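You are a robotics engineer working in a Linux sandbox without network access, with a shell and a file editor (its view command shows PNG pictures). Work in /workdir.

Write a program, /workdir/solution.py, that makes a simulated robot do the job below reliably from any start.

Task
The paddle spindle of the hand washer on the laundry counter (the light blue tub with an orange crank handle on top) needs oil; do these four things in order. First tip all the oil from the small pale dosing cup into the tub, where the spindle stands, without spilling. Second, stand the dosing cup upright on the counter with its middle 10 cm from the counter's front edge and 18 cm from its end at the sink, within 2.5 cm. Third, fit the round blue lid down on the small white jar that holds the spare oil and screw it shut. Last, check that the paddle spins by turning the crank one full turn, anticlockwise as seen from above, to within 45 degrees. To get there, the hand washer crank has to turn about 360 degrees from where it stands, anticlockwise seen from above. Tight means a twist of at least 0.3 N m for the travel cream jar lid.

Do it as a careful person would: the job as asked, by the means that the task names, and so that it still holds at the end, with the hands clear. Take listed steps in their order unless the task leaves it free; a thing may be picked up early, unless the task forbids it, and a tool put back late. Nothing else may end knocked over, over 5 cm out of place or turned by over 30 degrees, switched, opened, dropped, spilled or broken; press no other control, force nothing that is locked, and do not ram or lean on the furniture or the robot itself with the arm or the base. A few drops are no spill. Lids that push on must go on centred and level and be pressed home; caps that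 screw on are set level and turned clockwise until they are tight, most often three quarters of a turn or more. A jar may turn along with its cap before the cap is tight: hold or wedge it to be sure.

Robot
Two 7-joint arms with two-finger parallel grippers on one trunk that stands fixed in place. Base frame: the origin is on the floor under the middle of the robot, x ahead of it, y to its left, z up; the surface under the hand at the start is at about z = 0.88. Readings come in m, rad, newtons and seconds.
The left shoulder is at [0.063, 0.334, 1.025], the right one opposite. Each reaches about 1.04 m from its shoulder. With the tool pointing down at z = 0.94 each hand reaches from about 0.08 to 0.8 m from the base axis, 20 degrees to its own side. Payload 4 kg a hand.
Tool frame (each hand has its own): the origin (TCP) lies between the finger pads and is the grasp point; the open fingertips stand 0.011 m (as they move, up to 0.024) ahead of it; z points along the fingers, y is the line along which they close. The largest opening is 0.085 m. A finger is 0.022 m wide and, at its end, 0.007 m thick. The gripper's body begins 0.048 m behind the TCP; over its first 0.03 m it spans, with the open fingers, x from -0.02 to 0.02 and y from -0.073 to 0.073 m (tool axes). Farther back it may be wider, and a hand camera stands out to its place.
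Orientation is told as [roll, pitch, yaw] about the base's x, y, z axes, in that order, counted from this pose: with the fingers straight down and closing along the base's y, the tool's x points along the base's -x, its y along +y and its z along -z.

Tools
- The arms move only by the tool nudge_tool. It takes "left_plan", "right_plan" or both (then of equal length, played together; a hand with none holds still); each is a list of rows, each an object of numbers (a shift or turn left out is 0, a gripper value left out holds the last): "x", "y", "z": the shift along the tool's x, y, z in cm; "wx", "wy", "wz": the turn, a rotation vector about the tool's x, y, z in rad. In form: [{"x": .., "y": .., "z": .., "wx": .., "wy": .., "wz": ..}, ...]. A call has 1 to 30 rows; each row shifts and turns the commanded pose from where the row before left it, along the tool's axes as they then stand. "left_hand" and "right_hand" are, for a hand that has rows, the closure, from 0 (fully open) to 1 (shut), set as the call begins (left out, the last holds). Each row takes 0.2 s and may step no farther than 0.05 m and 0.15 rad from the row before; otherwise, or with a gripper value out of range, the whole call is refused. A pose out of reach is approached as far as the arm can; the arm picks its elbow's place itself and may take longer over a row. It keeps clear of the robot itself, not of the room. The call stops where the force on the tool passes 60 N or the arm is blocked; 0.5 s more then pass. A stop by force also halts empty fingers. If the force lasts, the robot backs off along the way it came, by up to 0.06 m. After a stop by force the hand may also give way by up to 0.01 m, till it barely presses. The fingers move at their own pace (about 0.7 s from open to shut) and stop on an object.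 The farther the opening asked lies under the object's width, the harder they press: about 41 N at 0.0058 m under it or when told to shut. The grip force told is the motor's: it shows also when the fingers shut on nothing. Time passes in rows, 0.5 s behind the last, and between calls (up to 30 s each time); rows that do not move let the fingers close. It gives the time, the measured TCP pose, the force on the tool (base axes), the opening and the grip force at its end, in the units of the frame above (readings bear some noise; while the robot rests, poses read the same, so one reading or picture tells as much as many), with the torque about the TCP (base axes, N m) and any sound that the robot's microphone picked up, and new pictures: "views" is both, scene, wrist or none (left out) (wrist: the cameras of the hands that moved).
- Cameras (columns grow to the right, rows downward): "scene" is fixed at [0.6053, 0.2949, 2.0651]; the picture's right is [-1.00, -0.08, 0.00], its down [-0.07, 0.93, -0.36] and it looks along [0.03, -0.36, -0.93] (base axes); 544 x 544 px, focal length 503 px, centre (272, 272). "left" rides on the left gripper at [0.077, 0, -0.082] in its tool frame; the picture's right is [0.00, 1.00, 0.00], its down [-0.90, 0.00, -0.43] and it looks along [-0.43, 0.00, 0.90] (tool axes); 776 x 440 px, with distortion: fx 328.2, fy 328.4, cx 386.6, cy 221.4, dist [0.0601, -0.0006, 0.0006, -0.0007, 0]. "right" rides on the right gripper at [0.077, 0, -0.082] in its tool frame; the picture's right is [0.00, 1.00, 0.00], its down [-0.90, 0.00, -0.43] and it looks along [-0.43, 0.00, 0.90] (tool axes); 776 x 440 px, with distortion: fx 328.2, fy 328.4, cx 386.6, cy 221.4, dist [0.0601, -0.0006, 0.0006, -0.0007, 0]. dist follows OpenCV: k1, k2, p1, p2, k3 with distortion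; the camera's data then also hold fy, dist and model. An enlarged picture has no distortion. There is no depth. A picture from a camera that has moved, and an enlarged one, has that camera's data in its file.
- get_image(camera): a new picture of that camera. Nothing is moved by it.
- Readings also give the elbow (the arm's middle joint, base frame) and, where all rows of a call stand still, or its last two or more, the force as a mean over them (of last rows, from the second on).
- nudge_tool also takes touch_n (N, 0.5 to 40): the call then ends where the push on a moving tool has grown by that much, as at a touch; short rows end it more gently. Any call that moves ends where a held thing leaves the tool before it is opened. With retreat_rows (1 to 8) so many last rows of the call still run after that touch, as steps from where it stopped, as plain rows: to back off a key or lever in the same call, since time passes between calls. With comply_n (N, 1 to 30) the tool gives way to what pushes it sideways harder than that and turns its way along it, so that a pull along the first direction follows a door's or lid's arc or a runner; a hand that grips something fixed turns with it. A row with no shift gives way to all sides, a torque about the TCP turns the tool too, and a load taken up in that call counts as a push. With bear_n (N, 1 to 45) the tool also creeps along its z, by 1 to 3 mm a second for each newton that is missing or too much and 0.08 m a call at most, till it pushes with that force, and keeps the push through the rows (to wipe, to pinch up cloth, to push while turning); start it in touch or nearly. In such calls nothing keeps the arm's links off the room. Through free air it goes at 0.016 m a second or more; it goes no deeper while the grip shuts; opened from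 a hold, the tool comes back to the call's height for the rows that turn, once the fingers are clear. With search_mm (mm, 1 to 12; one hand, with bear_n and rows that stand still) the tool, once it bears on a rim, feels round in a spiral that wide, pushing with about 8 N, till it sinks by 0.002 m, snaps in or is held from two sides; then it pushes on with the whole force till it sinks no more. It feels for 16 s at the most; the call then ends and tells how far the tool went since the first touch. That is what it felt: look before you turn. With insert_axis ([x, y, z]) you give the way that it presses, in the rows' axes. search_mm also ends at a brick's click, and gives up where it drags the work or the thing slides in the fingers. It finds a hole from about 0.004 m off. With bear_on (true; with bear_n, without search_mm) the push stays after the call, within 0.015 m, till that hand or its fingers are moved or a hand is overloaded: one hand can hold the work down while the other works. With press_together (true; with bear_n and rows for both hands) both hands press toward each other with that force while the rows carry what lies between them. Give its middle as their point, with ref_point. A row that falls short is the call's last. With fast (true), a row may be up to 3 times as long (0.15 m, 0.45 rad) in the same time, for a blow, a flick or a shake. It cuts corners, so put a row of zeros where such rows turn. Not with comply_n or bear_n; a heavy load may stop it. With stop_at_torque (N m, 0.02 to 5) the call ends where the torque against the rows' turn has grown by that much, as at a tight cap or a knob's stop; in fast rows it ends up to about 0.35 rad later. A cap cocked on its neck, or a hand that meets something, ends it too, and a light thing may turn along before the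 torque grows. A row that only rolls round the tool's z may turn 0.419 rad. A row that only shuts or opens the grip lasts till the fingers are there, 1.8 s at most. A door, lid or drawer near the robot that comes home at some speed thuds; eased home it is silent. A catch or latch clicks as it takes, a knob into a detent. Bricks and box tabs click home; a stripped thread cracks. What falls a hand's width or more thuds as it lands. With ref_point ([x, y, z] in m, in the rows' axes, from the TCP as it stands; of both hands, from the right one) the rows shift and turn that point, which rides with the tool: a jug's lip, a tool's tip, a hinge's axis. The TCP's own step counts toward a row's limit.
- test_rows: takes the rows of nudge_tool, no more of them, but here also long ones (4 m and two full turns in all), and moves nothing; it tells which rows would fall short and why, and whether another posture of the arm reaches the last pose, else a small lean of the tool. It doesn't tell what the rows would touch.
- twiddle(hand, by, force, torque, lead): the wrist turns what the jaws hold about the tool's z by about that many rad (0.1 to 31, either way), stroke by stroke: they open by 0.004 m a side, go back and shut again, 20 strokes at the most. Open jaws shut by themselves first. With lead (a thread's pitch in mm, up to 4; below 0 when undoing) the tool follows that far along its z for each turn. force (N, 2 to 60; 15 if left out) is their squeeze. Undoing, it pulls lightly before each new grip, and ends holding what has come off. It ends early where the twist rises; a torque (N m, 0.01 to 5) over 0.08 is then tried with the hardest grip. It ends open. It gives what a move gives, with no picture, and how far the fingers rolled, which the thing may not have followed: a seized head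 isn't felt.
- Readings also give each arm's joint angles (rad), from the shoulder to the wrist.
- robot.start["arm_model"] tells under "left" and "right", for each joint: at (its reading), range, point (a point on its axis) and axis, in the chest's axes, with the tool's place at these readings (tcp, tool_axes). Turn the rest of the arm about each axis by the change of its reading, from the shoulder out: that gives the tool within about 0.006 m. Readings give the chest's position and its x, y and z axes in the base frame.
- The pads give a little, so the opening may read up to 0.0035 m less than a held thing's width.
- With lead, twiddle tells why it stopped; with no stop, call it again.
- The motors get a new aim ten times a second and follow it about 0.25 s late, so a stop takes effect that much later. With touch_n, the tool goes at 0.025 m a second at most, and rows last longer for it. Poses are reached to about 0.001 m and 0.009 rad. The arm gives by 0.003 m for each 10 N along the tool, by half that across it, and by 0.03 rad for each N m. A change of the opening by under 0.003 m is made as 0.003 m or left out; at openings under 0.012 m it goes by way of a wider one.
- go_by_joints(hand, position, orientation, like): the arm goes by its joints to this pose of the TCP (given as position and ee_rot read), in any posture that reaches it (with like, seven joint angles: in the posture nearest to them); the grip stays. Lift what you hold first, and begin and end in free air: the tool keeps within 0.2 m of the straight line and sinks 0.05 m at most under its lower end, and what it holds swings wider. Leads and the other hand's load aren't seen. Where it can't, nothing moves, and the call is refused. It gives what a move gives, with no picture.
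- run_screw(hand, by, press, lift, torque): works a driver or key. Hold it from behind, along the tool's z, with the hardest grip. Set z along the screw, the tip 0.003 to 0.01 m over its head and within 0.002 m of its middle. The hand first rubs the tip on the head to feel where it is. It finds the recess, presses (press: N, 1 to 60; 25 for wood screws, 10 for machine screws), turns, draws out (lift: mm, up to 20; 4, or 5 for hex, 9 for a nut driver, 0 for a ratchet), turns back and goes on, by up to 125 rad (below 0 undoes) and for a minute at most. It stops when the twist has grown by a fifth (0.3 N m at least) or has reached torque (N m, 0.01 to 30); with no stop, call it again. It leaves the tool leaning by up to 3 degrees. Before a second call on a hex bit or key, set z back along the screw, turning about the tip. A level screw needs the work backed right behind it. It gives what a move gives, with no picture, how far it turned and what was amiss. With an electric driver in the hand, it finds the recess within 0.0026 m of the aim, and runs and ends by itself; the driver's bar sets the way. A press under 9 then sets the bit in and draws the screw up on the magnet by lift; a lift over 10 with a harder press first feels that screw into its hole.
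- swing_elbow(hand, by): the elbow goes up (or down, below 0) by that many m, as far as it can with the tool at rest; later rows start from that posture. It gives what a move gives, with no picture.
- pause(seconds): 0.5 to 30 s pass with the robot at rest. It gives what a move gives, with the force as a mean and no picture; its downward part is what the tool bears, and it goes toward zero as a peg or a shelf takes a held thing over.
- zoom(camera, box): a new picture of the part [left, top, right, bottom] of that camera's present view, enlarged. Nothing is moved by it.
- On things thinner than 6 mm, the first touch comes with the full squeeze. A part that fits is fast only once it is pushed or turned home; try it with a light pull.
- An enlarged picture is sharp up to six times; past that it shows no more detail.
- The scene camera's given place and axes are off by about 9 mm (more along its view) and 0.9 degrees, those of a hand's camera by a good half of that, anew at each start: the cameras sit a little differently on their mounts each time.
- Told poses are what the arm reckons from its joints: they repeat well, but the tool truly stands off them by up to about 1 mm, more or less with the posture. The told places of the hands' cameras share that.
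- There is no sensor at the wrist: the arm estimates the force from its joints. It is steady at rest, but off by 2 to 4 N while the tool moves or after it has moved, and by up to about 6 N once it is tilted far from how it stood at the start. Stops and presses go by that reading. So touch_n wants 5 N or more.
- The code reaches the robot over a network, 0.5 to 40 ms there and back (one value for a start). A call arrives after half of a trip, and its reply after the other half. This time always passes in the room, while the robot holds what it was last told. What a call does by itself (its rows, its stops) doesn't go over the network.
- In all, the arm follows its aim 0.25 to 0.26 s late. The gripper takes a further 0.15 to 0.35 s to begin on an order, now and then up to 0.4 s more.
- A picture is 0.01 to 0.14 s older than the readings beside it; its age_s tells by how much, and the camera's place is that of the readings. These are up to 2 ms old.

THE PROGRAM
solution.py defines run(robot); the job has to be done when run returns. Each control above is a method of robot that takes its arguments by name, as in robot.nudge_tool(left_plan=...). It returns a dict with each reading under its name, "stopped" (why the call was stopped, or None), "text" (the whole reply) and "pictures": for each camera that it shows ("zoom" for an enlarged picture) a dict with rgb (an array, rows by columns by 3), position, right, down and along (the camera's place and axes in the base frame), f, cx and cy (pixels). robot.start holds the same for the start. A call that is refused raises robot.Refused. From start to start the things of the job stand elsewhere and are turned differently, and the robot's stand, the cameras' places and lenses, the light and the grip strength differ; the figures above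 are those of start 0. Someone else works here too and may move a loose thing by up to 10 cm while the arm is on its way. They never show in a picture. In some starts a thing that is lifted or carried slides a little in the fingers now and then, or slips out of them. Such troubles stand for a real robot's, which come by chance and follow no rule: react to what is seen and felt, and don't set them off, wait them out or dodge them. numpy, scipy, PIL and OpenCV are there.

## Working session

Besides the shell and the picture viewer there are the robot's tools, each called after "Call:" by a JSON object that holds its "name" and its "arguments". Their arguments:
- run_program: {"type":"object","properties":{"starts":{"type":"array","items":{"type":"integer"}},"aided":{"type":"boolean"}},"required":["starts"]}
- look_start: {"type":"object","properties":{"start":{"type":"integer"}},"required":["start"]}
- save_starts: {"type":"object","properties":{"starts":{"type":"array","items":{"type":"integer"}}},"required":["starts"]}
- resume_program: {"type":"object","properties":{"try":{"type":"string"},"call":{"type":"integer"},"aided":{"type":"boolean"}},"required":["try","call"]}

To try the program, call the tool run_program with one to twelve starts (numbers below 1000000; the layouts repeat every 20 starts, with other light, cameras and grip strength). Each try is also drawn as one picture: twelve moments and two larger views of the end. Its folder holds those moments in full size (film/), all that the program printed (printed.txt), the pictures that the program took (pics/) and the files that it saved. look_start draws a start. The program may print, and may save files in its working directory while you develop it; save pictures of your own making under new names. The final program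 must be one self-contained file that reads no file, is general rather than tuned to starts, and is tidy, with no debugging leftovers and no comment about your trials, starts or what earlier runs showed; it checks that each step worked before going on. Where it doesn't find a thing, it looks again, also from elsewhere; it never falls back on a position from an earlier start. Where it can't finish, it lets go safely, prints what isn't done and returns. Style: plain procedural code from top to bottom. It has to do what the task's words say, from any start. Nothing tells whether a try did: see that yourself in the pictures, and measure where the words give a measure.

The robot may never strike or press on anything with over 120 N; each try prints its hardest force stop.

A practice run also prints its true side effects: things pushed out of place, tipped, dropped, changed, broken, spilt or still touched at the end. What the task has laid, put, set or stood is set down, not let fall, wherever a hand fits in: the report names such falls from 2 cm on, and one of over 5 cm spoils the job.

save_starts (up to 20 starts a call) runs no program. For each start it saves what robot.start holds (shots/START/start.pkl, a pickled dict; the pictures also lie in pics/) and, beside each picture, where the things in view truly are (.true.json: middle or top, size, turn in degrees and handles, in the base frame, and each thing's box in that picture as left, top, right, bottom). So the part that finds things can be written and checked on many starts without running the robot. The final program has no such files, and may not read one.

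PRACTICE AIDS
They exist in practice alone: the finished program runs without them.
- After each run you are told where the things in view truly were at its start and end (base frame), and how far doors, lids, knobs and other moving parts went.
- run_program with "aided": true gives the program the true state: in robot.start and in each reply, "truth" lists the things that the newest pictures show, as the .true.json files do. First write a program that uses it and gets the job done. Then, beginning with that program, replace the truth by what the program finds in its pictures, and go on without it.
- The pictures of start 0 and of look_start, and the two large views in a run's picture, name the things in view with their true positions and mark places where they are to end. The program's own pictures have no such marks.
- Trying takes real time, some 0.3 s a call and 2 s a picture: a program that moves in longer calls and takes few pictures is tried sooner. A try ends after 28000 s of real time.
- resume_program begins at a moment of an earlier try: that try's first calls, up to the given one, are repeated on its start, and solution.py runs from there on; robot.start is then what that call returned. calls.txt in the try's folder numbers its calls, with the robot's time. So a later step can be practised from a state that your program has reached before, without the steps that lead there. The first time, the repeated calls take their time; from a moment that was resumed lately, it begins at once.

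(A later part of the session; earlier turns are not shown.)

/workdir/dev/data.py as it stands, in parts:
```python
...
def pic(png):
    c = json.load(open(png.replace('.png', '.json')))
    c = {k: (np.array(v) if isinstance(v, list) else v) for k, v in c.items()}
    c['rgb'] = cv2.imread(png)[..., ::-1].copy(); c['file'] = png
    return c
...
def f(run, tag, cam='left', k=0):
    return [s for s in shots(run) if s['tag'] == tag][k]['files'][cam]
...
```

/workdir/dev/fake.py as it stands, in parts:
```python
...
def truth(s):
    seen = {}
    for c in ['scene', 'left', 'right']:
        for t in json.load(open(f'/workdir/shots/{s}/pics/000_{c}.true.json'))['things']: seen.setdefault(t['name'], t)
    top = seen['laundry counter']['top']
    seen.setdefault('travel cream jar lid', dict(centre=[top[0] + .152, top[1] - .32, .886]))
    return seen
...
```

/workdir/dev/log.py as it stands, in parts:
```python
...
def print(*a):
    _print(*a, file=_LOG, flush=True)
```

```bash
cd /workdir/dev; sed -n 400,600p main.py
```

```text
    height, outer, inner, enough = RIMS[kind]
    step = 0.003 if kind == "tub" else 0.002 if near is None else 0.001
    low, high = ((0.12, -0.56), (0.98, 0.66)) if near is None else (near - reach - outer, near + reach + outer)
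    points = grid(low, high, top or height, step)
    span = np.arange(-int(outer / step) - 3, int(outer / step) + 4) * step
    offset = span[:, None] + 1j * span + 1e-9
    ring = np.exp(-((abs(offset) - outer) / step - 0.3) ** 2)
    if inner:
        ring -= np.exp(-((abs(offset) - inner) / step + 0.3) ** 2)
    ring /= abs(ring).sum()
    outward = np.conj(offset) / abs(offset)
    edges, lines, cover = 0, 0, 0.0
    for view in views:
        rgb, seen = sample(view, points)
        dx, dy = np.gradient(cv2.GaussianBlur(shade(kind, rgb), (0, 0), 0.7))
        edge = seen * (dx + 1j * dy) / np.sqrt(dx ** 2 + dy ** 2 + 0.03 ** 2)
        edges, lines, cover = edges + edge, lines + edge ** 2, cover + seen
    score = fftconvolve(edges, outward * ring, "same").real + fftconvolve(lines, outward ** 2 * abs(ring), "same").real
    score /= 2 * fftconvolve(cover, abs(ring), "same") + 0.1 + 0.1 * len(views)
    other = PLACE.get({"cup": "jar", "jar": "cup"}.get(kind))
    if other is not None:
        score[np.linalg.norm(points[..., :2] - other[:2], axis=2) < 0.035] = 0
    best = np.unravel_index(score.argmax(), score.shape)
    return points[best] if score[best] > enough else None


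def fit_ring(view, kind, centre):
    """Centre, radius and fit (0 to 1) of the outline of a thing's top, from a near guess."""
    centre, radius = centre.copy(), RIMS[kind][1]
    spokes = way(np.arange(0, 360, 4))
    model = spokes + UP
    for reach in (0.004, 0.0025, 0.0015):
        along = np.arange(-reach - 0.001, reach + 0.0011, 0.0002)
        rgb, seen = sample(view, centre + (radius + along)[:, None] * spokes[:, None])
        fall = -gaussian_filter1d(shade(kind, rgb), 1.5, order=1)[:, 5:-5]
        edge, clear = along[5:-5][fall.argmax(1)], seen.all(1) * (50 * fall.max(1)).clip(0, 1)
        change = np.zeros(3)
        for scale in (0.003, 0.002, 0.001, 0.0007, 0.0005, 0.0005):
            weight = clear / (1 + ((edge - model @ change) / scale) ** 2) ** 2
            change = np.linalg.solve(model.T * weight @ model + 0.01 * np.eye(3), model.T @ (weight * edge))
        centre[:2] += change[:2]
        radius += change[2]
    return centre, radius, weight.mean()


def measure(view, kind, near, reach=0.12, top=None):
    """The exact place of a thing's top in a close view, or None."""
    rough = find_ring([view], kind, near, reach, top)
    if rough is None:
        return None
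    centre, radius, fit = fit_ring(view, kind, rough)
    return centre if fit > 0.2 and abs(radius - RIMS[kind][1]) < 0.002 else None


def find_washer(views):
    """Notes the tub's middle and the directions of its crank and its bridge; tells whether it could."""
    tub = find_ring(views, "tub")
    if tub is None:
        return False
    ahead, aside = way(np.arange(360))[:, None], way(np.arange(360) + 90)[:, None]
    rod = np.array([0.008 * way(a) + z * UP for a in range(0, 360, 45) for z in np.linspace(1.105, 1.145, 5)])
    bar = at(tub, 1.08) + np.linspace(0.08, 0.115, 8)[:, None] * ahead
    orange, white, cover = np.zeros((3, 360))
    for view in views:
        rgb, seen = sample(view, at(tub, 0) + CRANK_RADIUS * ahead + rod)
        orange += (seen & (rgb[..., 0] > 1.2 * rgb[..., 1]) & (rgb[..., 0] > 1.6 * rgb[..., 2])).mean(1)
        cover += seen.mean(1)
        strips = [sample(view, bar + s * aside) for s in (-0.027, -0.009, 0.009, 0.027)]
        red = np.array([np.log(rgb[..., 0] + 20) for rgb, _ in strips])
        white += ((red[1:3].min(0) - red[::3].max(0)) * np.all([seen for _, seen in strips], 0)).mean(1)
    orange, white = gaussian_filter1d([orange / (cover + 0.2), white], 4, mode="wrap")
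    if orange.max() < 0.45 or white.max() < 0.08:
        return False
    PLACE.update(tub=tub, crank=float(orange.argmax()), bridge=float(white.argmax()))
    return True


def first_line(points, lines, normal, within):
    """Distance along a normal, and strength, of the farthest long straight edge across it."""
    distance = points[within] @ way(normal)
    bins = np.round((distance - distance.min()) / 0.002).astype(int)
    count = np.bincount(bins)
    across = (lines[within] * np.exp(-2j * np.radians(normal))).real.clip(0)
    strength = np.bincount(bins, across) / count.clip(count.max() / 2)
    peaks, _ = find_peaks(strength, height=0.6 * strength.max(), prominence=0.15)
    return (distance.min() + 0.002 * peaks[-1], strength[peaks[-1]]) if len(peaks) else (0, 0)


def find_counter(views):
    """Notes the counter's front corner at the sink and the way inward; tells whether it could."""
    points = grid((0.12, -0.58), (0.68, 0.3), COUNTER, 0.002)
    layers = []
    for view in views:
        rgb, seen = sample(view, points)
        dx, dy = np.gradient(np.log(cv2.GaussianBlur(rgb, (0, 0), 0.8) + 15), axis=(0, 1))
        layers.append(np.where(seen, ((dx + 1j * dy) ** 2).sum(2) / (dx ** 2 + dy ** 2 + 0.02 ** 2).sum(2), np.nan))
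    layers = np.array(layers)
    shown = (~np.isnan(layers)).sum(0) > 1
    lines = np.zeros(shown.shape, complex)
    lines[shown] = np.nanmedian(layers.real[:, shown], 0) + 1j * np.nanmedian(layers.imag[:, shown], 0)
    in_front = shown & (points[..., 0] < 0.5) & (points[..., 1] > -0.25)
    fronts = {normal: first_line(points, lines, normal, in_front) for normal in np.arange(-8, 8.1, 0.5)}
    inward = max(fronts, key=lambda normal: fronts[normal][1])
    front, front_strength = fronts[inward]
    depth = points @ way(inward) - front
    end, end_strength = first_line(points, lines, inward + 90, shown & (depth > 0) & (depth < 0.3) & (points[..., 1] < -0.15))
    if min(front_strength, end_strength) < 0.4:
        return False
    PLACE.update(corner=front * way(inward) + end * way(inward + 90), inward=inward)
    return True


def find_cloth(views):
    """The middle of a coloured cloth that lies against the cup's foot, or None."""
    cup = PLACE["cup"]
    points = grid(cup - 0.18, cup + 0.18, COUNTER + 0.006, 0.002)
    rgb, seen = map(np.array, zip(*(sample(view, points) for view in views)))
    coloured = (seen & (np.ptp(rgb, axis=3) > 0.45 * (rgb.max(3) + 15))).sum(0) > 0.6 * seen.sum(0)
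    cloth = points[cv2.medianBlur(coloured.astype(np.uint8), 3) > 0]
    cloth = cloth[(apart(cloth.T, cup) > 0.02) & (apart(cloth.T, PLACE["lid"]) > 0.04)]
    part = cloth[apart(cloth.T, cup) < 0.07]
    if len(part) < 250:
        return None
    if cv2.pointPolygonTest(cv2.convexHull((part - cup)[:, :2].astype(np.float32)), (0, 0), True) < -0.031:
        return None
    for _ in range(4):
        part = cloth[apart(cloth.T, part.mean(0)) < 0.1]
    return part.mean(0)


def oil_in_cup(view):
    """Whether the floor of the held cup looks olive rather than grey."""
    floor = at(view["tcp"], view["tcp"][2] - 0.02) + np.linspace(0.002, 0.012, 6)[:, None, None] * way(np.arange(0, 360, 20))
    rgb, _ = sample(view, floor)
    return (rgb[..., 1] > 1.4 * rgb[..., 2]).mean() > 0.3


def search(robot, kind):
    """Looks over the counter for a thing that isn't where it was, from the nearest lookout on."""
    views = []
    for spot in sorted(LOOKOUTS, key=lambda spot: apart(spot, PLACE[kind])):
        travel(robot, "left", at(spot, 1.18), aim(bearing(SHOULDER["left"], spot), 0 if HELD else 15))
        views += look(robot, "left")
        found = find_ring(views, kind)
        if found is not None and len(views) > 1:
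            PLACE[kind] = found
            return
    raise Stuck(f"the {kind} isn't to be seen")


def still_there(robot, view, kind, within=0.015):
    """Notes where a thing stands now, searching if need be; tells whether that is near its old place."""
    found = measure(view, kind, PLACE[kind])
    if found is None:
        search(robot, kind)
        return False
    moved = apart(found, PLACE[kind])
    PLACE[kind] = found
    return moved < within


def look_at_washer(robot):
    views = []
    for back, turn in ((0.07, 10), (0.14, -10), (0.16, 40)):
        travel(robot, "right", at(PLACE["tub"], 1.3) - back * way(turn), aim(turn, 35))
        views += look(robot, "right")
        if find_washer(views):
            return
    raise Stuck("the washer isn't to be seen")


# ---------------------------------------------------------------- the steps

def survey(robot):
    """Looks at the counter from several sides, calibrates the cameras and finds all the things."""
    views = [view_of("left"), view_of("right")]
    for view in views:
        MOUNT[view["hand"]] = np.r_[(view["position"] - view["tcp"]) @ view["axes"], 0, 0, 0]
    for stations in (SURVEY, SECOND_SURVEY):
        for left, right in stations:
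            if move(robot, {"left": [station(*left)], "right": [station(*right)]}):
                raise Stuck(f"the arms were stopped: {NOW['stopped']}")
            views += look(robot, "left", "right")
        calibrated = calibrate(views)
        for kind in ("cup", "jar", "lid"):
            PLACE[kind] = find_ring(views, kind)
        missing = [kind for kind in ("cup", "jar", "lid") if PLACE[kind] is None]
        missing += [name for name, find in (("washer", find_washer), ("counter's edges", find_counter)) if not find(views)]
        if calibrated and not missing:
            break
    if missing:
        raise Stuck("not found: " + ", ".join(missing))
    PLACE["cloth"] = find_cloth(views)
    go(robot, "right", [station(*REST["right"])])


def take(robot, kind, special=None):
    """Finds the cup or the lid again from close by and grips it with the left hand.

    A special grip is given as the TCP's height, the heading and the lean.
    """
```

```bash
cd /workdir/dev; cat wrap.py; cat xl.py; cat x5.py; cat x10.py; cat show.sh; ls ../runs | tail -50; ls ../runs/040_start35
```

```text
# ================= development wrapper
import json as _json, inspect as _inspect, time as _time
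_LOG = open("log.txt", "w"); _TRUTH = open("truth.jsonl", "w"); _T = {}; _CALLS = open("calls.jsonl", "w")
np.set_printoptions(precision=4, suppress=True, linewidth=200)
def _log(*a): print(*a, file=_LOG, flush=True)
_STEPS = ("survey", "search", "look_at_washer", "take", "take_off_cloth", "set_down", "pour_oil", "stand_cup", "start_lid", "tighten_lid", "close_jar", "turn_crank", "let_go", "straighten", "experiment")
def _where():
    for f in _inspect.stack(0):
        if f.function in _STEPS: return f"{f.function}:{f.lineno}"
    return "?"
class _Robot:
    def __init__(self, robot): self._r = robot; self.start = robot.start; self.Refused = robot.Refused; self.n = 0; self._rec(robot.start, "start")
    def _rec(self, r, tag):
        for t in r.get("truth") or []:
            old = _T.get(t["name"])
            if old and "centre" in t and t["name"] not in ("hand washer crank",) and np.linalg.norm(np.array(t["centre"]) - old["centre"]) > 0.006: _log("   MOVED", t["name"], old["centre"], "->", t["centre"], t.get("tilt"))
            _T[t["name"]] = t
        if r.get("pictures"):
            _TRUTH.write(_json.dumps(dict(tag=tag, time=r.get("time"), truth=r.get("truth"), cams={k: list(map(float, v["position"])) for k, v in r["pictures"].items()},
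                hands={h: [r[h + "_position"], r[h + "_ee_rot"], r[h + "_width"]] for h in ("left", "right")})) + "\n"); _TRUTH.flush()
    def __getattr__(self, name):
        def call(**kw):
            r = getattr(self._r, name)(**kw); self.n += 1; tag = _where()
            if name in ("get_image", "zoom"): return r
            if name == "test_rows": _log(self.n, tag, "test_rows", r["text"][:150].replace("\n", " ")); return r
            _CALLS.write(_json.dumps(dict(name=name, tag=tag, kw=kw, r={k: v for k, v in r.items() if k not in ("pictures", "truth", "text")}), default=lambda a: np.asarray(a).tolist()) + "\n"); _CALLS.flush()
            ex = " | ".join(l for l in r["text"].split("\n") if not l.startswith(("time", "left_", "right_", "chest")) and "joints allow" not in l)
            opts = {k: (len(v) if k.endswith("plan") else np.round(v, 3).tolist() if not isinstance(v, str) else v) for k, v in kw.items()}
            for h in ("left", "right"):
                if h + "_plan" in kw or name != "nudge_tool":
                    _log(self.n, tag, h[0], f"t{r['time']}", r[h + "_position"], "q", str(np.round(r[h + "_joint angles"], 1).tolist()).replace(" ", ""), "F", r[h + "_ft_force"], "M", r[h + "_moment"], "w", r[h + "_width"], r[h + "_finger_force"], str(opts).replace("'", "").replace("_plan", ""), ex[:160])
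            self._rec(r, tag.split(":")[0])
            return r
        return call
_NAME = {"cup": "dosing cup", "jar": "travel cream jar", "lid": "travel cream jar lid", "tub": "hand washer crank"}
def _err(kind, p):
    t = _T.get(_NAME.get(kind))
    return "" if t is None or p is None else "ERR " + str(np.round((p[:2] - t.get("pivot", t["centre"])[:2]) * 1000, 1))
def _spy(name, fmt):
    f = globals()[name]
    def g(*a, **k):
        t0 = _time.time(); r = f(*a, **k)
        try: _log("  >", name, fmt(a, r), f"{_time.time() - t0:.1f}s")
        except Exception as e: _log("  >", name, "spy failed", e)
        return r
    globals()[name] = g
_spy("find_ring", lambda a, r: f"{a[1]} {r} {_err(a[1], r)}")
_spy("fit_ring", lambda a, r: f"{a[1]} {r[0]} r {r[1]:.4f} fit {r[2]:.2f} {_err(a[1], r[0])}")
_spy("calibrate", lambda a, r: f"{r} {MOUNT}")
_spy("tie_points", lambda a, r: len(r))
_spy("find_cloth", lambda a, r: r)
_spy("held_lid", lambda a, r: r)
_spy("oil_in_cup", lambda a, r: r)
_spy("free_grip", lambda a, r: f"{r[0]:.0f} off {r[0] - bearing(SHOULDER[a[0]], a[1]):.0f} lean {r[1]} clear {clearance(HAND, a[1], aim(*r, a[3]), a[5]):.3f}")
_spy("plan_pour", lambda a, r: [round(float(p[2]), 2) for p, _ in r[::2]])
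def _washer(a, r):
    k = _T.get("hand washer crank")
    return f"{r} crank {PLACE.get('crank')} bridge {PLACE.get('bridge')} " + (f"TRUE {bearing(k['pivot'], k['handles'][0]) % 360:.0f} {(_T['hand washer']['yaw'] + 90) % 360}" if k else "")
_spy("find_washer", _washer)
_spy("find_counter", lambda a, r: f"{r} {PLACE.get('corner')} {PLACE.get('inward')} " + (f"TRUE {np.array(_T['laundry counter']['top'][:2]) - [.148, .75]}" if "laundry counter" in _T else ""))
def _truth(robot, cam="scene"):
    return {t["name"]: t for t in robot.get_image(camera=cam)["truth"]}
_run = run
def run(robot):
    robot = _Robot(robot)
    try: (experiment if "experiment" in globals() else _run)(robot)
    except Exception:
        import traceback; t = traceback.format_exc(); _log(t); print("CRASH", t.strip().split("\n")[-1])

def tilted(p, R, edge, h, angle):
    turn = Rotation.from_rotvec(np.radians(angle) * way(h - 90)).as_matrix()
    return edge + turn @ (p - edge), turn @ R

def state(robot, tag, cam="right"):
    T = _truth(robot, cam); s, c = T.get("blue sock", {}), T.get("dosing cup", {})
    print(tag, "F", NOW["left_ft_force"], "w", NOW["left_width"], "cup", c.get("centre"), c.get("tilt"), "sock", s.get("centre"), s.get("top_z"))
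    return T

_SHOTS = []
def closeup(robot, hand, p, half=0.03, tag=""):
    P = robot.get_image(camera=hand)["pictures"][hand]
    d = p - P["position"]; z = d @ P["along"]
    u, v, r = P["cx"] + P["f"] * (d @ P["right"]) / z, P["cy"] + P["f"] * (d @ P["down"]) / z, P["f"] * half / z
    try: im = robot.zoom(camera=hand, box=[int(max(0, u - r)), int(max(0, v - r)), int(min(775, u + r)), int(min(439, v + r))])["pictures"]["zoom"]["rgb"]
    except robot.Refused as e: im = P["rgb"]
    im = cv2.resize(np.ascontiguousarray(im[..., ::-1]), (440, 440))
    cv2.putText(im, tag, (5, 20), 0, 0.6, (0, 255, 255), 2)
    _SHOTS.append(im); ims = _SHOTS + [im * 0] * (-len(_SHOTS) % 4)
    cv2.imwrite("close.png", np.vstack([np.hstack(ims[i:i + 4]) for i in range(0, len(ims), 4)]))

def watch(p, heading, lean, dist):
    """tool pose whose camera looks at p from dist"""
    R = aim(heading, lean)
    along = R @ [-0.43, 0, 0.90]; down = R @ [-0.90, 0, -0.43]
    ray = along - 0.25 * down
    return p - dist * ray / np.linalg.norm(ray) - R @ [0.077, 0, -0.082], R

def begin(robot):
    NOW.update(robot.start)
    move(robot, {"left": [station(*SURVEY[0][0]), station(0.5, 0.2, 1.15, -20, 10, 0)], "right": [station(*SURVEY[0][1]), station(0.42, -0.1, 1.15, 50, 40, 0)]})
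    T = _truth(robot, "left")
    cup, sock = at(T["dosing cup"]["centre"], 0), at(T["blue sock"]["centre"], 0)
    return cup, sock, bearing(sock, cup)

def shift(robot, hand, v, n=1, **kw):
    s = pose(hand)[1].T @ v * 100 / n
    return send(robot, **{hand + "_plan": [dict(x=s[0], y=s[1], z=s[2])] * n}, **kw)

def spin(robot, hand, w, n, about=None, **kw):
    p, R = pose(hand); s = R.T @ w / n
    if about is not None: kw["ref_point"] = (R.T @ (about - p)).tolist()
    return send(robot, **{hand + "_plan": [dict(wx=s[0], wy=s[1], wz=s[2])] * n}, **kw)

def pinch(robot, pin, heading, lean=58, opening=0.047):
    Rr = aim(heading, lean); tip = at(pin, 0.893) - 0.022 * Rr[:, 2]
    grip(robot, "right", opening)
    move(robot, {"right": [(tip + 0.1 * UP - 0.05 * way(heading), Rr), (tip + 0.02 * UP - 0.02 * way(heading), Rr), (tip + 0.01 * UP, Rr)]})
    move(robot, {"right": [(tip - 0.015 * UP, Rr)]}, step=0.002, touch_n=8)
    shift(robot, "right", -0.006 * UP)
    grip(robot, "right", 0.0); NOW.update(robot.pause(seconds=1))
    shift(robot, "right", 0.006 * UP, 2)

def brief(robot, tag):
    T = _truth(robot, "right"); s, c = T.get("blue sock", {}), T.get("dosing cup", {})
    print(tag, NOW["left_ft_force"], c.get("centre", [0] * 3)[2], c.get("tilt"), s.get("top_z"))

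def inside(robot, tag):
    p, R = pose("left")
    closeup(robot, "left", p - 0.03 * (R @ aim(0, 45).T @ UP), 0.03, tag + " " + str(np.round(NOW["left_ft_force"]).astype(int)))

def experiment(robot):
    cup, sock, h = begin(robot)
    g, R = cup + 0.913 * UP, aim(h - 90, 40)
    go(robot, "left", [(g + 0.1 * UP, R), (g, R)], step=0.02)
    grip(robot, "left", 0)
    pin = cup - 0.06 * way(h)
    pinch(robot, pin, h + 10)
    J = cup - 0.017 * way(h) + 0.89 * UP
    poses = []
    for s in np.linspace(0, 1, 6)[1:]:
        p, Rs = tilted(g, R, J, h, -45 * s)
        a = np.radians(80 * s)
        poses.append((p - J + at(pin, 0.895) + (0.04 + 0.01 * s) * (np.cos(a) * way(h) + np.sin(a) * UP), Rs))
    move(robot, {"left": poses}, step=0.008)
    state(robot, "over")
    for k in range(14):
        shift(robot, "left", 0.005 * UP, 2)
        state(robot, f"up {k}")
        if np.linalg.norm(NOW["left_ft_force"]) > 45 or NOW["stopped"]: break

def experiment(robot):
    NOW.update(robot.start)
    survey(robot)
    grip(robot, "right", 0)
    straighten(robot, "right")
    try: take_off_cloth(robot, PLACE["cloth"])
    except Stuck as e: print(e)
    rise(robot, "left", 0.08)
    state(robot, "end")
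#!/bin/bash
# show.sh RUN [regex] : compact log
grep -E "${2:-.}" /workdir/runs/$1/log.txt | sed -E 's/ M \[[^]]*\]//; s/the commanded pose is now the measured one//; s/the force on the tool changed by as much as was asked/touch/; s/ 0\.[0-9]s$//' | cut -c1-${3:-200}
021_start13
021_start14
021_start18
021_start3
023_start38
024_start26
024_start31
024_start33
024_start36
024_start39
025_start36
026_start36
027_start36
028_start26
029_start9
030_start15
030_start9
031_start8
031_start9
032_start9
033_start9
034_start9
035_start15
035_start8
036_start28
037_start28
038_start28
039_start28
040_start29
040_start35
040_start48
040_start59
041_start35
042_start35
043_start29
043_start35
043_start55
044_start35
045_start29
046_start29
047_start35
048_start35
049_start29
049_start35
050_start29
051_start35
052_start29
053_start35
054_start29
054_start35
calls.jsonl
calls.txt
film
film.png
log.txt
mount.pkl
pics
printed.txt
solution.py
truth.jsonl
```

```bash
cd /workdir/dev; diff ../runs/040_start35/solution.py main.py | head -150; ls ../runs/040_start35/pics | head -30; ls /workdir /workdir/shots | head -40
```

```text
513c513
<     """The heading from a coloured cloth that lies against the cup's foot to the cup, or None."""
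---
>     """The middle of a coloured cloth that lies against the cup's foot, or None."""
515c515
<     points = grid(cup - 0.1, cup + 0.1, COUNTER + 0.006, 0.002)
---
>     points = grid(cup - 0.18, cup + 0.18, COUNTER + 0.006, 0.002)
519,520c519,521
<     cloth = cloth[(apart(cloth.T, cup) < 0.07) & (apart(cloth.T, cup) > 0.02) & (apart(cloth.T, PLACE["lid"]) > 0.04)]
<     if len(cloth) < 250:
---
>     cloth = cloth[(apart(cloth.T, cup) > 0.02) & (apart(cloth.T, PLACE["lid"]) > 0.04)]
>     part = cloth[apart(cloth.T, cup) < 0.07]
>     if len(part) < 250:
522,523c523,527
<     outline = cv2.convexHull((cloth - cup)[:, :2].astype(np.float32))
<     return bearing(cloth.mean(0), cup) if cv2.pointPolygonTest(outline, (0, 0), True) > -0.031 else None
---
>     if cv2.pointPolygonTest(cv2.convexHull((part - cup)[:, :2].astype(np.float32)), (0, 0), True) < -0.031:
>         return None
>     for _ in range(4):
>         part = cloth[apart(cloth.T, part.mean(0)) < 0.1]
>     return part.mean(0)
635c639
< def take_off_cloth(robot, away):
---
> def take_off_cloth(robot, cloth):
639a644
>     first_seen, away = PLACE["cup"], bearing(cloth, PLACE["cup"])
642,643d646
<     grip(robot, "right", 0)
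<     straighten(robot, "right")
646c649,651
<     pin = at(cup, 0.895) - 0.065 * way(away) - 0.015 * finger[:, 2]
---
>     if apart(cup, first_seen) > 0.02:
>         return
>     pin = at(cup, 0.895) - 0.072 * way(away) - 0.015 * finger[:, 2]
652,654c657,662
<     over = [(cup + up * UP - back * way(away), R) for up, back in ((0, 0), (0.022, 0.008), (0.04, 0.03), (0.054, 0.16))]
<     for _ in range(4):
<         clinging = move(robot, {"left": over[1:]}, step=0.005, touch_n=27) or np.dot(NOW["left_ft_force"], way(away)) > 8
---
>     raised = cup + 0.039 * UP
>     move(robot, {"left": [(cup + 0.022 * UP - 0.008 * way(away), R), (raised - 0.03 * way(away), R)]}, step=0.005)
>     for pull, twist in itertools.product((17, 24), (0, -25, 25)):
>         _, twisted = swung(cup, R, cup, twist)
>         move(robot, {"left": [(raised - 0.07 * way(away), twisted)]}, step=0.005)
>         clinging = move(robot, {"left": [(raised - 0.16 * way(away), twisted)]}, step=0.0035, touch_n=pull)
657d664
<         move(robot, {"left": over[-2::-1]}, step=0.01)
661,662d667
<     travel(robot, "right", *station(*REST["right"]), lowest=1.1)
<     grip(robot, "right", 0.085)
666a672,673
>         grip(robot, "right", 0)
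>         straighten(robot, "right")
667a675,676
>         travel(robot, "right", *station(*REST["right"]), lowest=1.1)
>         grip(robot, "right", 0.085)
864,932d872
< 
< # ================= development wrapper
< import json as _json, inspect as _inspect, time as _time
< _LOG = open("log.txt", "w"); _TRUTH = open("truth.jsonl", "w"); _T = {}; _CALLS = open("calls.jsonl", "w")
< np.set_printoptions(precision=4, suppress=True, linewidth=200)
< def _log(*a): print(*a, file=_LOG, flush=True)
< _STEPS = ("survey", "search", "look_at_washer", "take", "take_off_cloth", "set_down", "pour_oil", "stand_cup", "start_lid", "tighten_lid", "close_jar", "turn_crank", "let_go", "straighten", "experiment")
< def _where():
<     for f in _inspect.stack(0):
<         if f.function in _STEPS: return f"{f.function}:{f.lineno}"
<     return "?"
< class _Robot:
<     def __init__(self, robot): self._r = robot; self.start = robot.start; self.Refused = robot.Refused; self.n = 0; self._rec(robot.start, "start")
<     def _rec(self, r, tag):
<         for t in r.get("truth") or []:
<             old = _T.get(t["name"])
<             if old and "centre" in t and t["name"] not in ("hand washer crank",) and np.linalg.norm(np.array(t["centre"]) - old["centre"]) > 0.006: _log("   MOVED", t["name"], old["centre"], "->", t["centre"], t.get("tilt"))
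<             _T[t["name"]] = t
<         if r.get("pictures"):
<             _TRUTH.write(_json.dumps(dict(tag=tag, time=r.get("time"), truth=r.get("truth"), cams={k: list(map(float, v["position"])) for k, v in r["pictures"].items()},
<                 hands={h: [r[h + "_position"], r[h + "_ee_rot"], r[h + "_width"]] for h in ("left", "right")})) + "\n"); _TRUTH.flush()
<     def __getattr__(self, name):
<         def call(**kw):
<             r = getattr(self._r, name)(**kw); self.n += 1; tag = _where()
<             if name in ("get_image", "zoom"): return r
<             if name == "test_rows": _log(self.n, tag, "test_rows", r["text"][:150].replace("\n", " ")); return r
<             _CALLS.write(_json.dumps(dict(name=name, tag=tag, kw=kw, r={k: v for k, v in r.items() if k not in ("pictures", "truth", "text")}), default=lambda a: np.asarray(a).tolist()) + "\n"); _CALLS.flush()
<             ex = " | ".join(l for l in r["text"].split("\n") if not l.startswith(("time", "left_", "right_", "chest")) and "joints allow" not in l)
<             opts = {k: (len(v) if k.endswith("plan") else np.round(v, 3).tolist() if not isinstance(v, str) else v) for k, v in kw.items()}
<             for h in ("left", "right"):
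<                 if h + "_plan" in kw or name != "nudge_tool":
<                     _log(self.n, tag, h[0], f"t{r['time']}", r[h + "_position"], "q", str(np.round(r[h + "_joint angles"], 1).tolist()).replace(" ", ""), "F", r[h + "_ft_force"], "M", r[h + "_moment"], "w", r[h + "_width"], r[h + "_finger_force"], str(opts).replace("'", "").replace("_plan", ""), ex[:160])
<             self._rec(r, tag.split(":")[0])
<             return r
<         return call
< _NAME = {"cup": "dosing cup", "jar": "travel cream jar", "lid": "travel cream jar lid", "tub": "hand washer crank"}
< def _err(kind, p):
<     t = _T.get(_NAME.get(kind))
<     return "" if t is None or p is None else "ERR " + str(np.round((p[:2] - t.get("pivot", t["centre"])[:2]) * 1000, 1))
< def _spy(name, fmt):
<     f = globals()[name]
<     def g(*a, **k):
<         t0 = _time.time(); r = f(*a, **k)
<         try: _log("  >", name, fmt(a, r), f"{_time.time() - t0:.1f}s")
<         except Exception as e: _log("  >", name, "spy failed", e)
<         return r
<     globals()[name] = g
< _spy("find_ring", lambda a, r: f"{a[1]} {r} {_err(a[1], r)}")
< _spy("fit_ring", lambda a, r: f"{a[1]} {r[0]} r {r[1]:.4f} fit {r[2]:.2f} {_err(a[1], r[0])}")
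< _spy("calibrate", lambda a, r: f"{r} {MOUNT}")
< _spy("tie_points", lambda a, r: len(r))
< _spy("find_cloth", lambda a, r: r)
< _spy("held_lid", lambda a, r: r)
< _spy("oil_in_cup", lambda a, r: r)
< _spy("free_grip", lambda a, r: f"{r[0]:.0f} off {r[0] - bearing(SHOULDER[a[0]], a[1]):.0f} lean {r[1]} clear {clearance(HAND, a[1], aim(*r, a[3]), a[5]):.3f}")
< _spy("plan_pour", lambda a, r: [round(float(p[2]), 2) for p, _ in r[::2]])
< def _washer(a, r):
<     k = _T.get("hand washer crank")
<     return f"{r} crank {PLACE.get('crank')} bridge {PLACE.get('bridge')} " + (f"TRUE {bearing(k['pivot'], k['handles'][0]) % 360:.0f} {(_T['hand washer']['yaw'] + 90) % 360}" if k else "")
< _spy("find_washer", _washer)
< _spy("find_counter", lambda a, r: f"{r} {PLACE.get('corner')} {PLACE.get('inward')} " + (f"TRUE {np.array(_T['laundry counter']['top'][:2]) - [.148, .75]}" if "laundry counter" in _T else ""))
< def _truth(robot, cam="scene"):
<     return {t["name"]: t for t in robot.get_image(camera=cam)["truth"]}
< _run = run
< def run(robot):
<     robot = _Robot(robot)
<     try: (experiment if "experiment" in globals() else _run)(robot)
<     except Exception:
<         import traceback; t = traceback.format_exc(); _log(t); print("CRASH", t.strip().split("\n")[-1])
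000_left.json
000_left.png
000_right.json
000_right.png
000_scene.json
000_scene.png
002_left.json
002_left.png
002_right.json
002_right.png
005_left.json
005_left.png
005_right.json
005_right.png
007_left.json
007_left.png
007_right.json
007_right.png
009_left.json
009_left.png
009_right.json
009_right.png
012_left.json
012_left.png
012_right.json
012_right.png
026_left.json
026_left.png
031_left.json
031_left.png
/workdir:
dev
pics
runs
shots
solution.py
start0

/workdir/shots:
0
1
10
11
12
13
14
15
16
17
18
19
2
3
4
5
6
7
8
9
```

View /workdir/runs/040_start35/film.png

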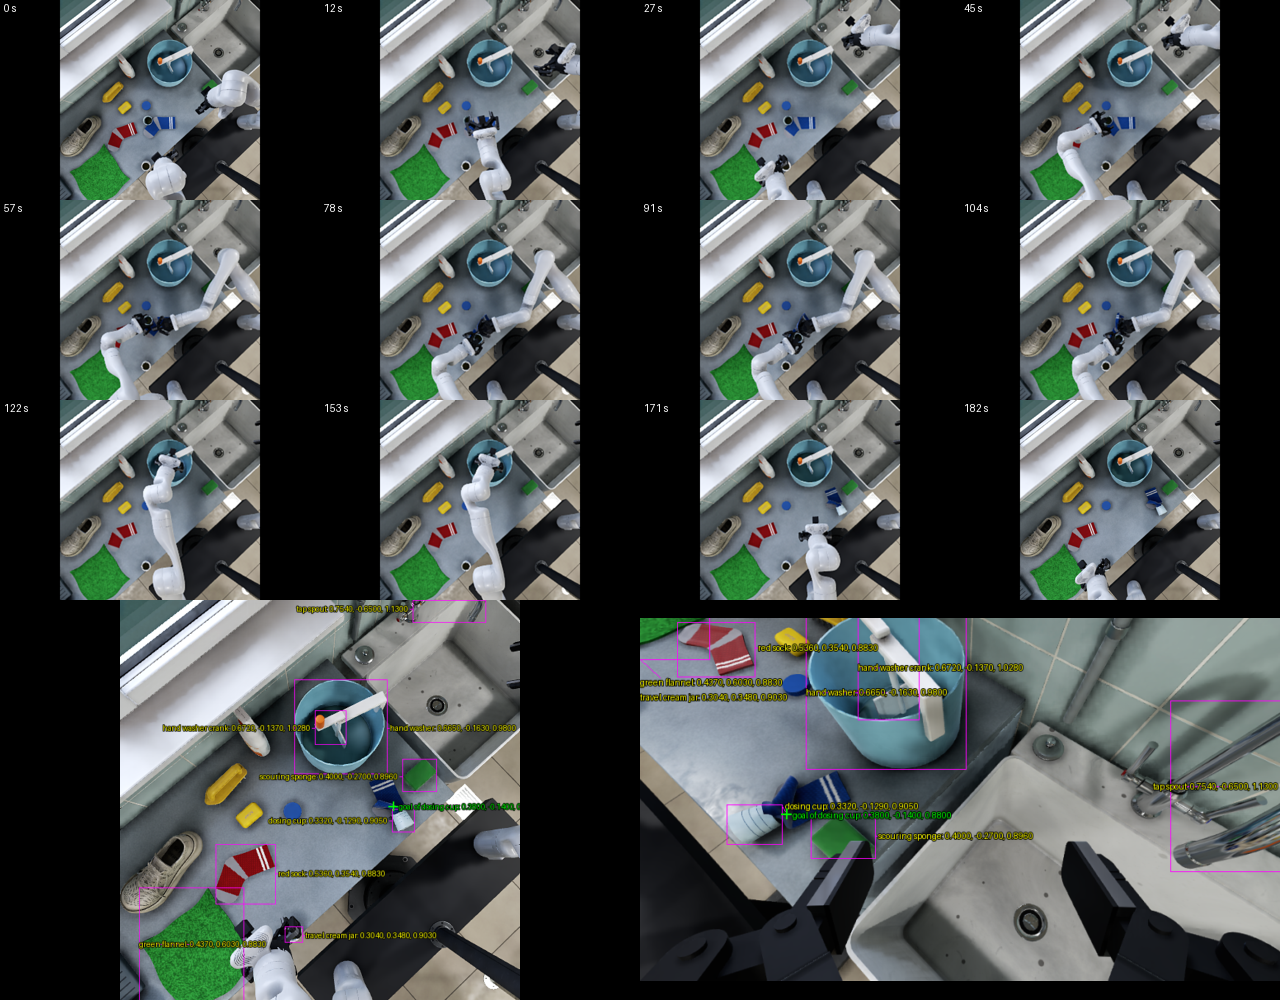

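```bash
cd /workdir/dev; cat data.py | head -40; python - <<'E'
import cv2, json, numpy as np
ims=[]
for run,tag in (("040_start35","026_left"),("040_start29",None),("040_start48",None)):
    import glob
    fs=sorted(glob.glob(f"../runs/{run}/pics/*_left.png"))
    print(run,[f.split('/')[-1] for f in fs][:12])
E
```

```text
import json, glob, os, numpy as np, cv2
def pic(png):
    c = json.load(open(png.replace('.png', '.json')))
    c = {k: (np.array(v) if isinstance(v, list) else v) for k, v in c.items()}
    c['rgb'] = cv2.imread(png)[..., ::-1].copy(); c['file'] = png
    return c
def shots(run):
    """list of dict(tag, files{cam:png}, truth (accumulated), hands)"""
    js = {f: json.load(open(f)) for f in sorted(glob.glob(run + '/pics/*.json')) if not f.endswith('.true.json')}
    out, T, used = [], {}, set()
    for l in open(run + '/truth.jsonl'):
        e = json.loads(l); files = {}
        for cam, p in e['cams'].items():
            for f, c in js.items():
                if f not in used and f.endswith('_' + cam + '.json') and np.abs(np.array(c['position']) - p).max() < 2e-4:
                    files[cam] = f.replace('.json', '.png'); used.add(f); break
        for t in e['truth'] or []: T[t['name']] = t
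        out.append(dict(tag=e['tag'], files=files, truth=dict(T), seen=[t['name'] for t in e['truth'] or []], hands=e['hands']))
    return out
def f(run, tag, cam='left', k=0):
    return [s for s in shots(run) if s['tag'] == tag][k]['files'][cam]
if __name__ == '__main__':
    import sys
    from mont import mont
    a = sys.argv
    files = []
    for spec in a[4:]:
        r, tag, *rest = spec.split(':')
        files.append(f('/workdir/runs/' + r, tag, rest[0] if rest else 'left', int(rest[1]) if len(rest) > 1 else 0))
    mont(a[1], files, int(a[2]), int(a[3]))
040_start35 ['000_left.png', '002_left.png', '005_left.png', '007_left.png', '009_left.png', '012_left.png', '026_left.png', '031_left.png', '061_left.png', '072_left.png', '079_left.png', '081_left.png']
040_start29 ['000_left.png', '002_left.png', '005_left.png', '007_left.png', '009_left.png', '012_left.png', '025_left.png', '030_left.png', '054_left.png', '062_left.png', '074_left.png', '081_left.png']
040_start48 ['000_left.png', '002_left.png', '005_left.png', '007_left.png', '010_left.png', '012_left.png', '026_left.png', '031_left.png', '053_left.png', '066_left.png', '072_left.png', '080_left.png']
```

```bash
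cd /workdir/dev; python - <<'E'
import cv2, json, numpy as np
from data import pic
import main as M
rows=[]
for run,cup in (("040_start35",None),("040_start29",None),("040_start48",None)):
    T=[json.loads(l) for l in open(f"../runs/{run}/truth.jsonl")]
    t={x['name']:x for e in T[:4] for x in e['truth']}
    cup=np.array(t['dosing cup']['centre']); print(run,t['dosing cup'],t['blue sock'])
    row=[]
    for f in ("002_right","005_left","007_right","007_left"):
        try: P=pic(f"../runs/{run}/pics/{f}.png")
        except Exception as e: row.append(np.zeros((360,360,3),np.uint8)); continue
        d=cup-[0,0,0.02]-P['position']; z=d@P['along']
        u,v,r=P['cx']+P['f']*(d@P['right'])/z,P['cy']+P['f']*(d@P['down'])/z,P['f']*0.11/z
        A=np.array([[180/r,0,180-u*180/r],[0,180/r,180-v*180/r]])
        row.append(cv2.warpAffine(P['rgb'][...,::-1],A,(360,360),flags=cv2.INTER_CUBIC))
    rows.append(np.hstack(row))
cv2.imwrite('/tmp/m.png',np.vstack(rows))
E
```

```text
040_start35 {'name': 'dosing cup', 'centre': [0.499, 0.162, 0.909], 'size': [0.056, 0.056, 0.055], 'yaw': -49.0, 'tilt': 4, 'foot_top_z': [0.879, 0.939]} {'name': 'blue sock', 'centre': [0.428, 0.135, 0.883], 'corners': [[0.35, 0.068, 0.883], [0.407, 0.021, 0.883], [0.475, 0.218, 0.883], [0.419, 0.234, 0.883]], 'top_z': 0.888, 'own_corners': [[0.477, 0.21, 0.883], [0.419, 0.234, 0.883], [0.35, 0.068, 0.883], [0.407, 0.021, 0.883]], 'lies_open': 1.0}
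040_start29 {'name': 'dosing cup', 'centre': [0.502, 0.068, 0.911], 'size': [0.056, 0.056, 0.055], 'yaw': -159.0, 'tilt': 9, 'foot_top_z': [0.878, 0.943]} {'name': 'blue sock', 'centre': [0.429, 0.085, 0.883], 'corners': [[0.352, 0.019, 0.883], [0.409, -0.028, 0.883], [0.476, 0.167, 0.883], [0.42, 0.182, 0.883]], 'top_z': 0.891, 'own_corners': [[0.478, 0.159, 0.883], [0.42, 0.182, 0.883], [0.352, 0.019, 0.883], [0.409, -0.028, 0.883]], 'lies_open': 1.0}
040_start48 {'name': 'dosing cup', 'centre': [0.498, 0.119, 0.911], 'size': [0.056, 0.056, 0.055], 'yaw': 109.0, 'tilt': 10, 'foot_top_z': [0.878, 0.944]} {'name': 'blue sock', 'centre': [0.429, 0.136, 0.883], 'corners': [[0.354, 0.065, 0.883], [0.414, 0.022, 0.883], [0.475, 0.218, 0.883], [0.419, 0.235, 0.883]], 'top_z': 0.892, 'own_corners': [[0.477, 0.21, 0.883], [0.419, 0.235, 0.883], [0.354, 0.065, 0.883], [0.414, 0.022, 0.883]], 'lies_open': 1.0}
```

View /tmp/m.png

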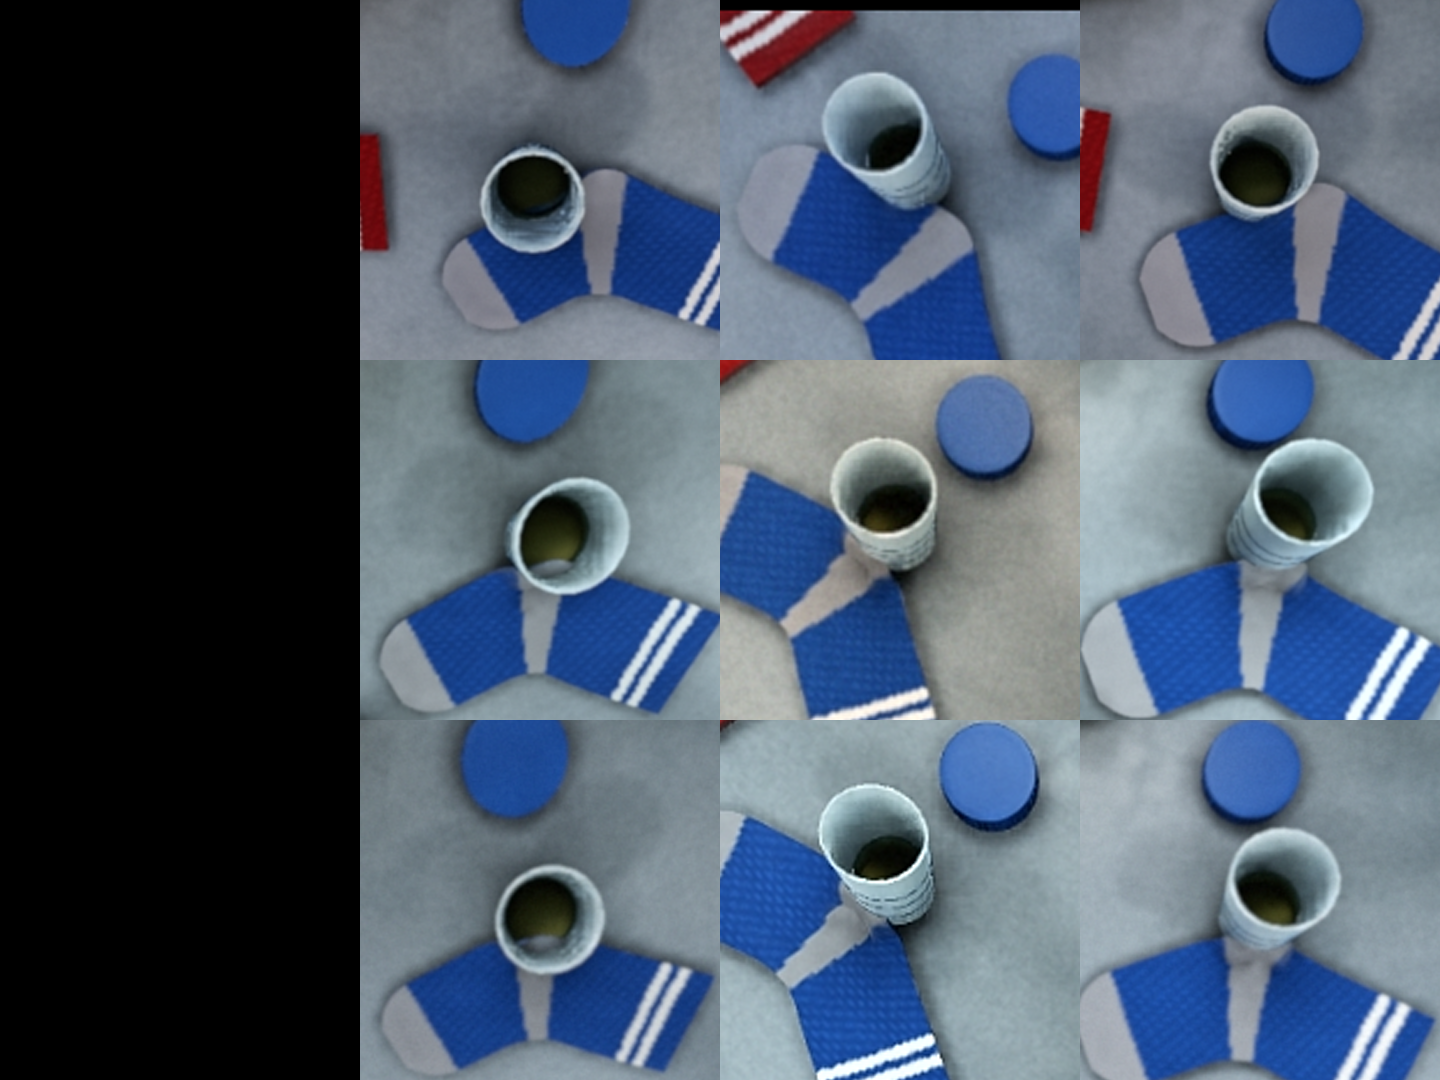

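```bash
cd /workdir/dev; cp main.py main_v3.py; python - <<'E'
s=open('../runs/040_start35/solution.py').read()
s=s[:s.index('\n# ================= development wrapper')]
open('main.py','w').write(s)
E
tail -5 main.py; cat main.py wrap.py > ../solution.py
```

```text
            steps[0][1](robot)
            print(f"Done: {steps.pop(0)[0]}.")
    except (Stuck, robot.Refused) as trouble:
        print(f"Stopped: {trouble}. Not done: {'; '.join(name for name, _ in steps)}.")
        let_go(robot)
```

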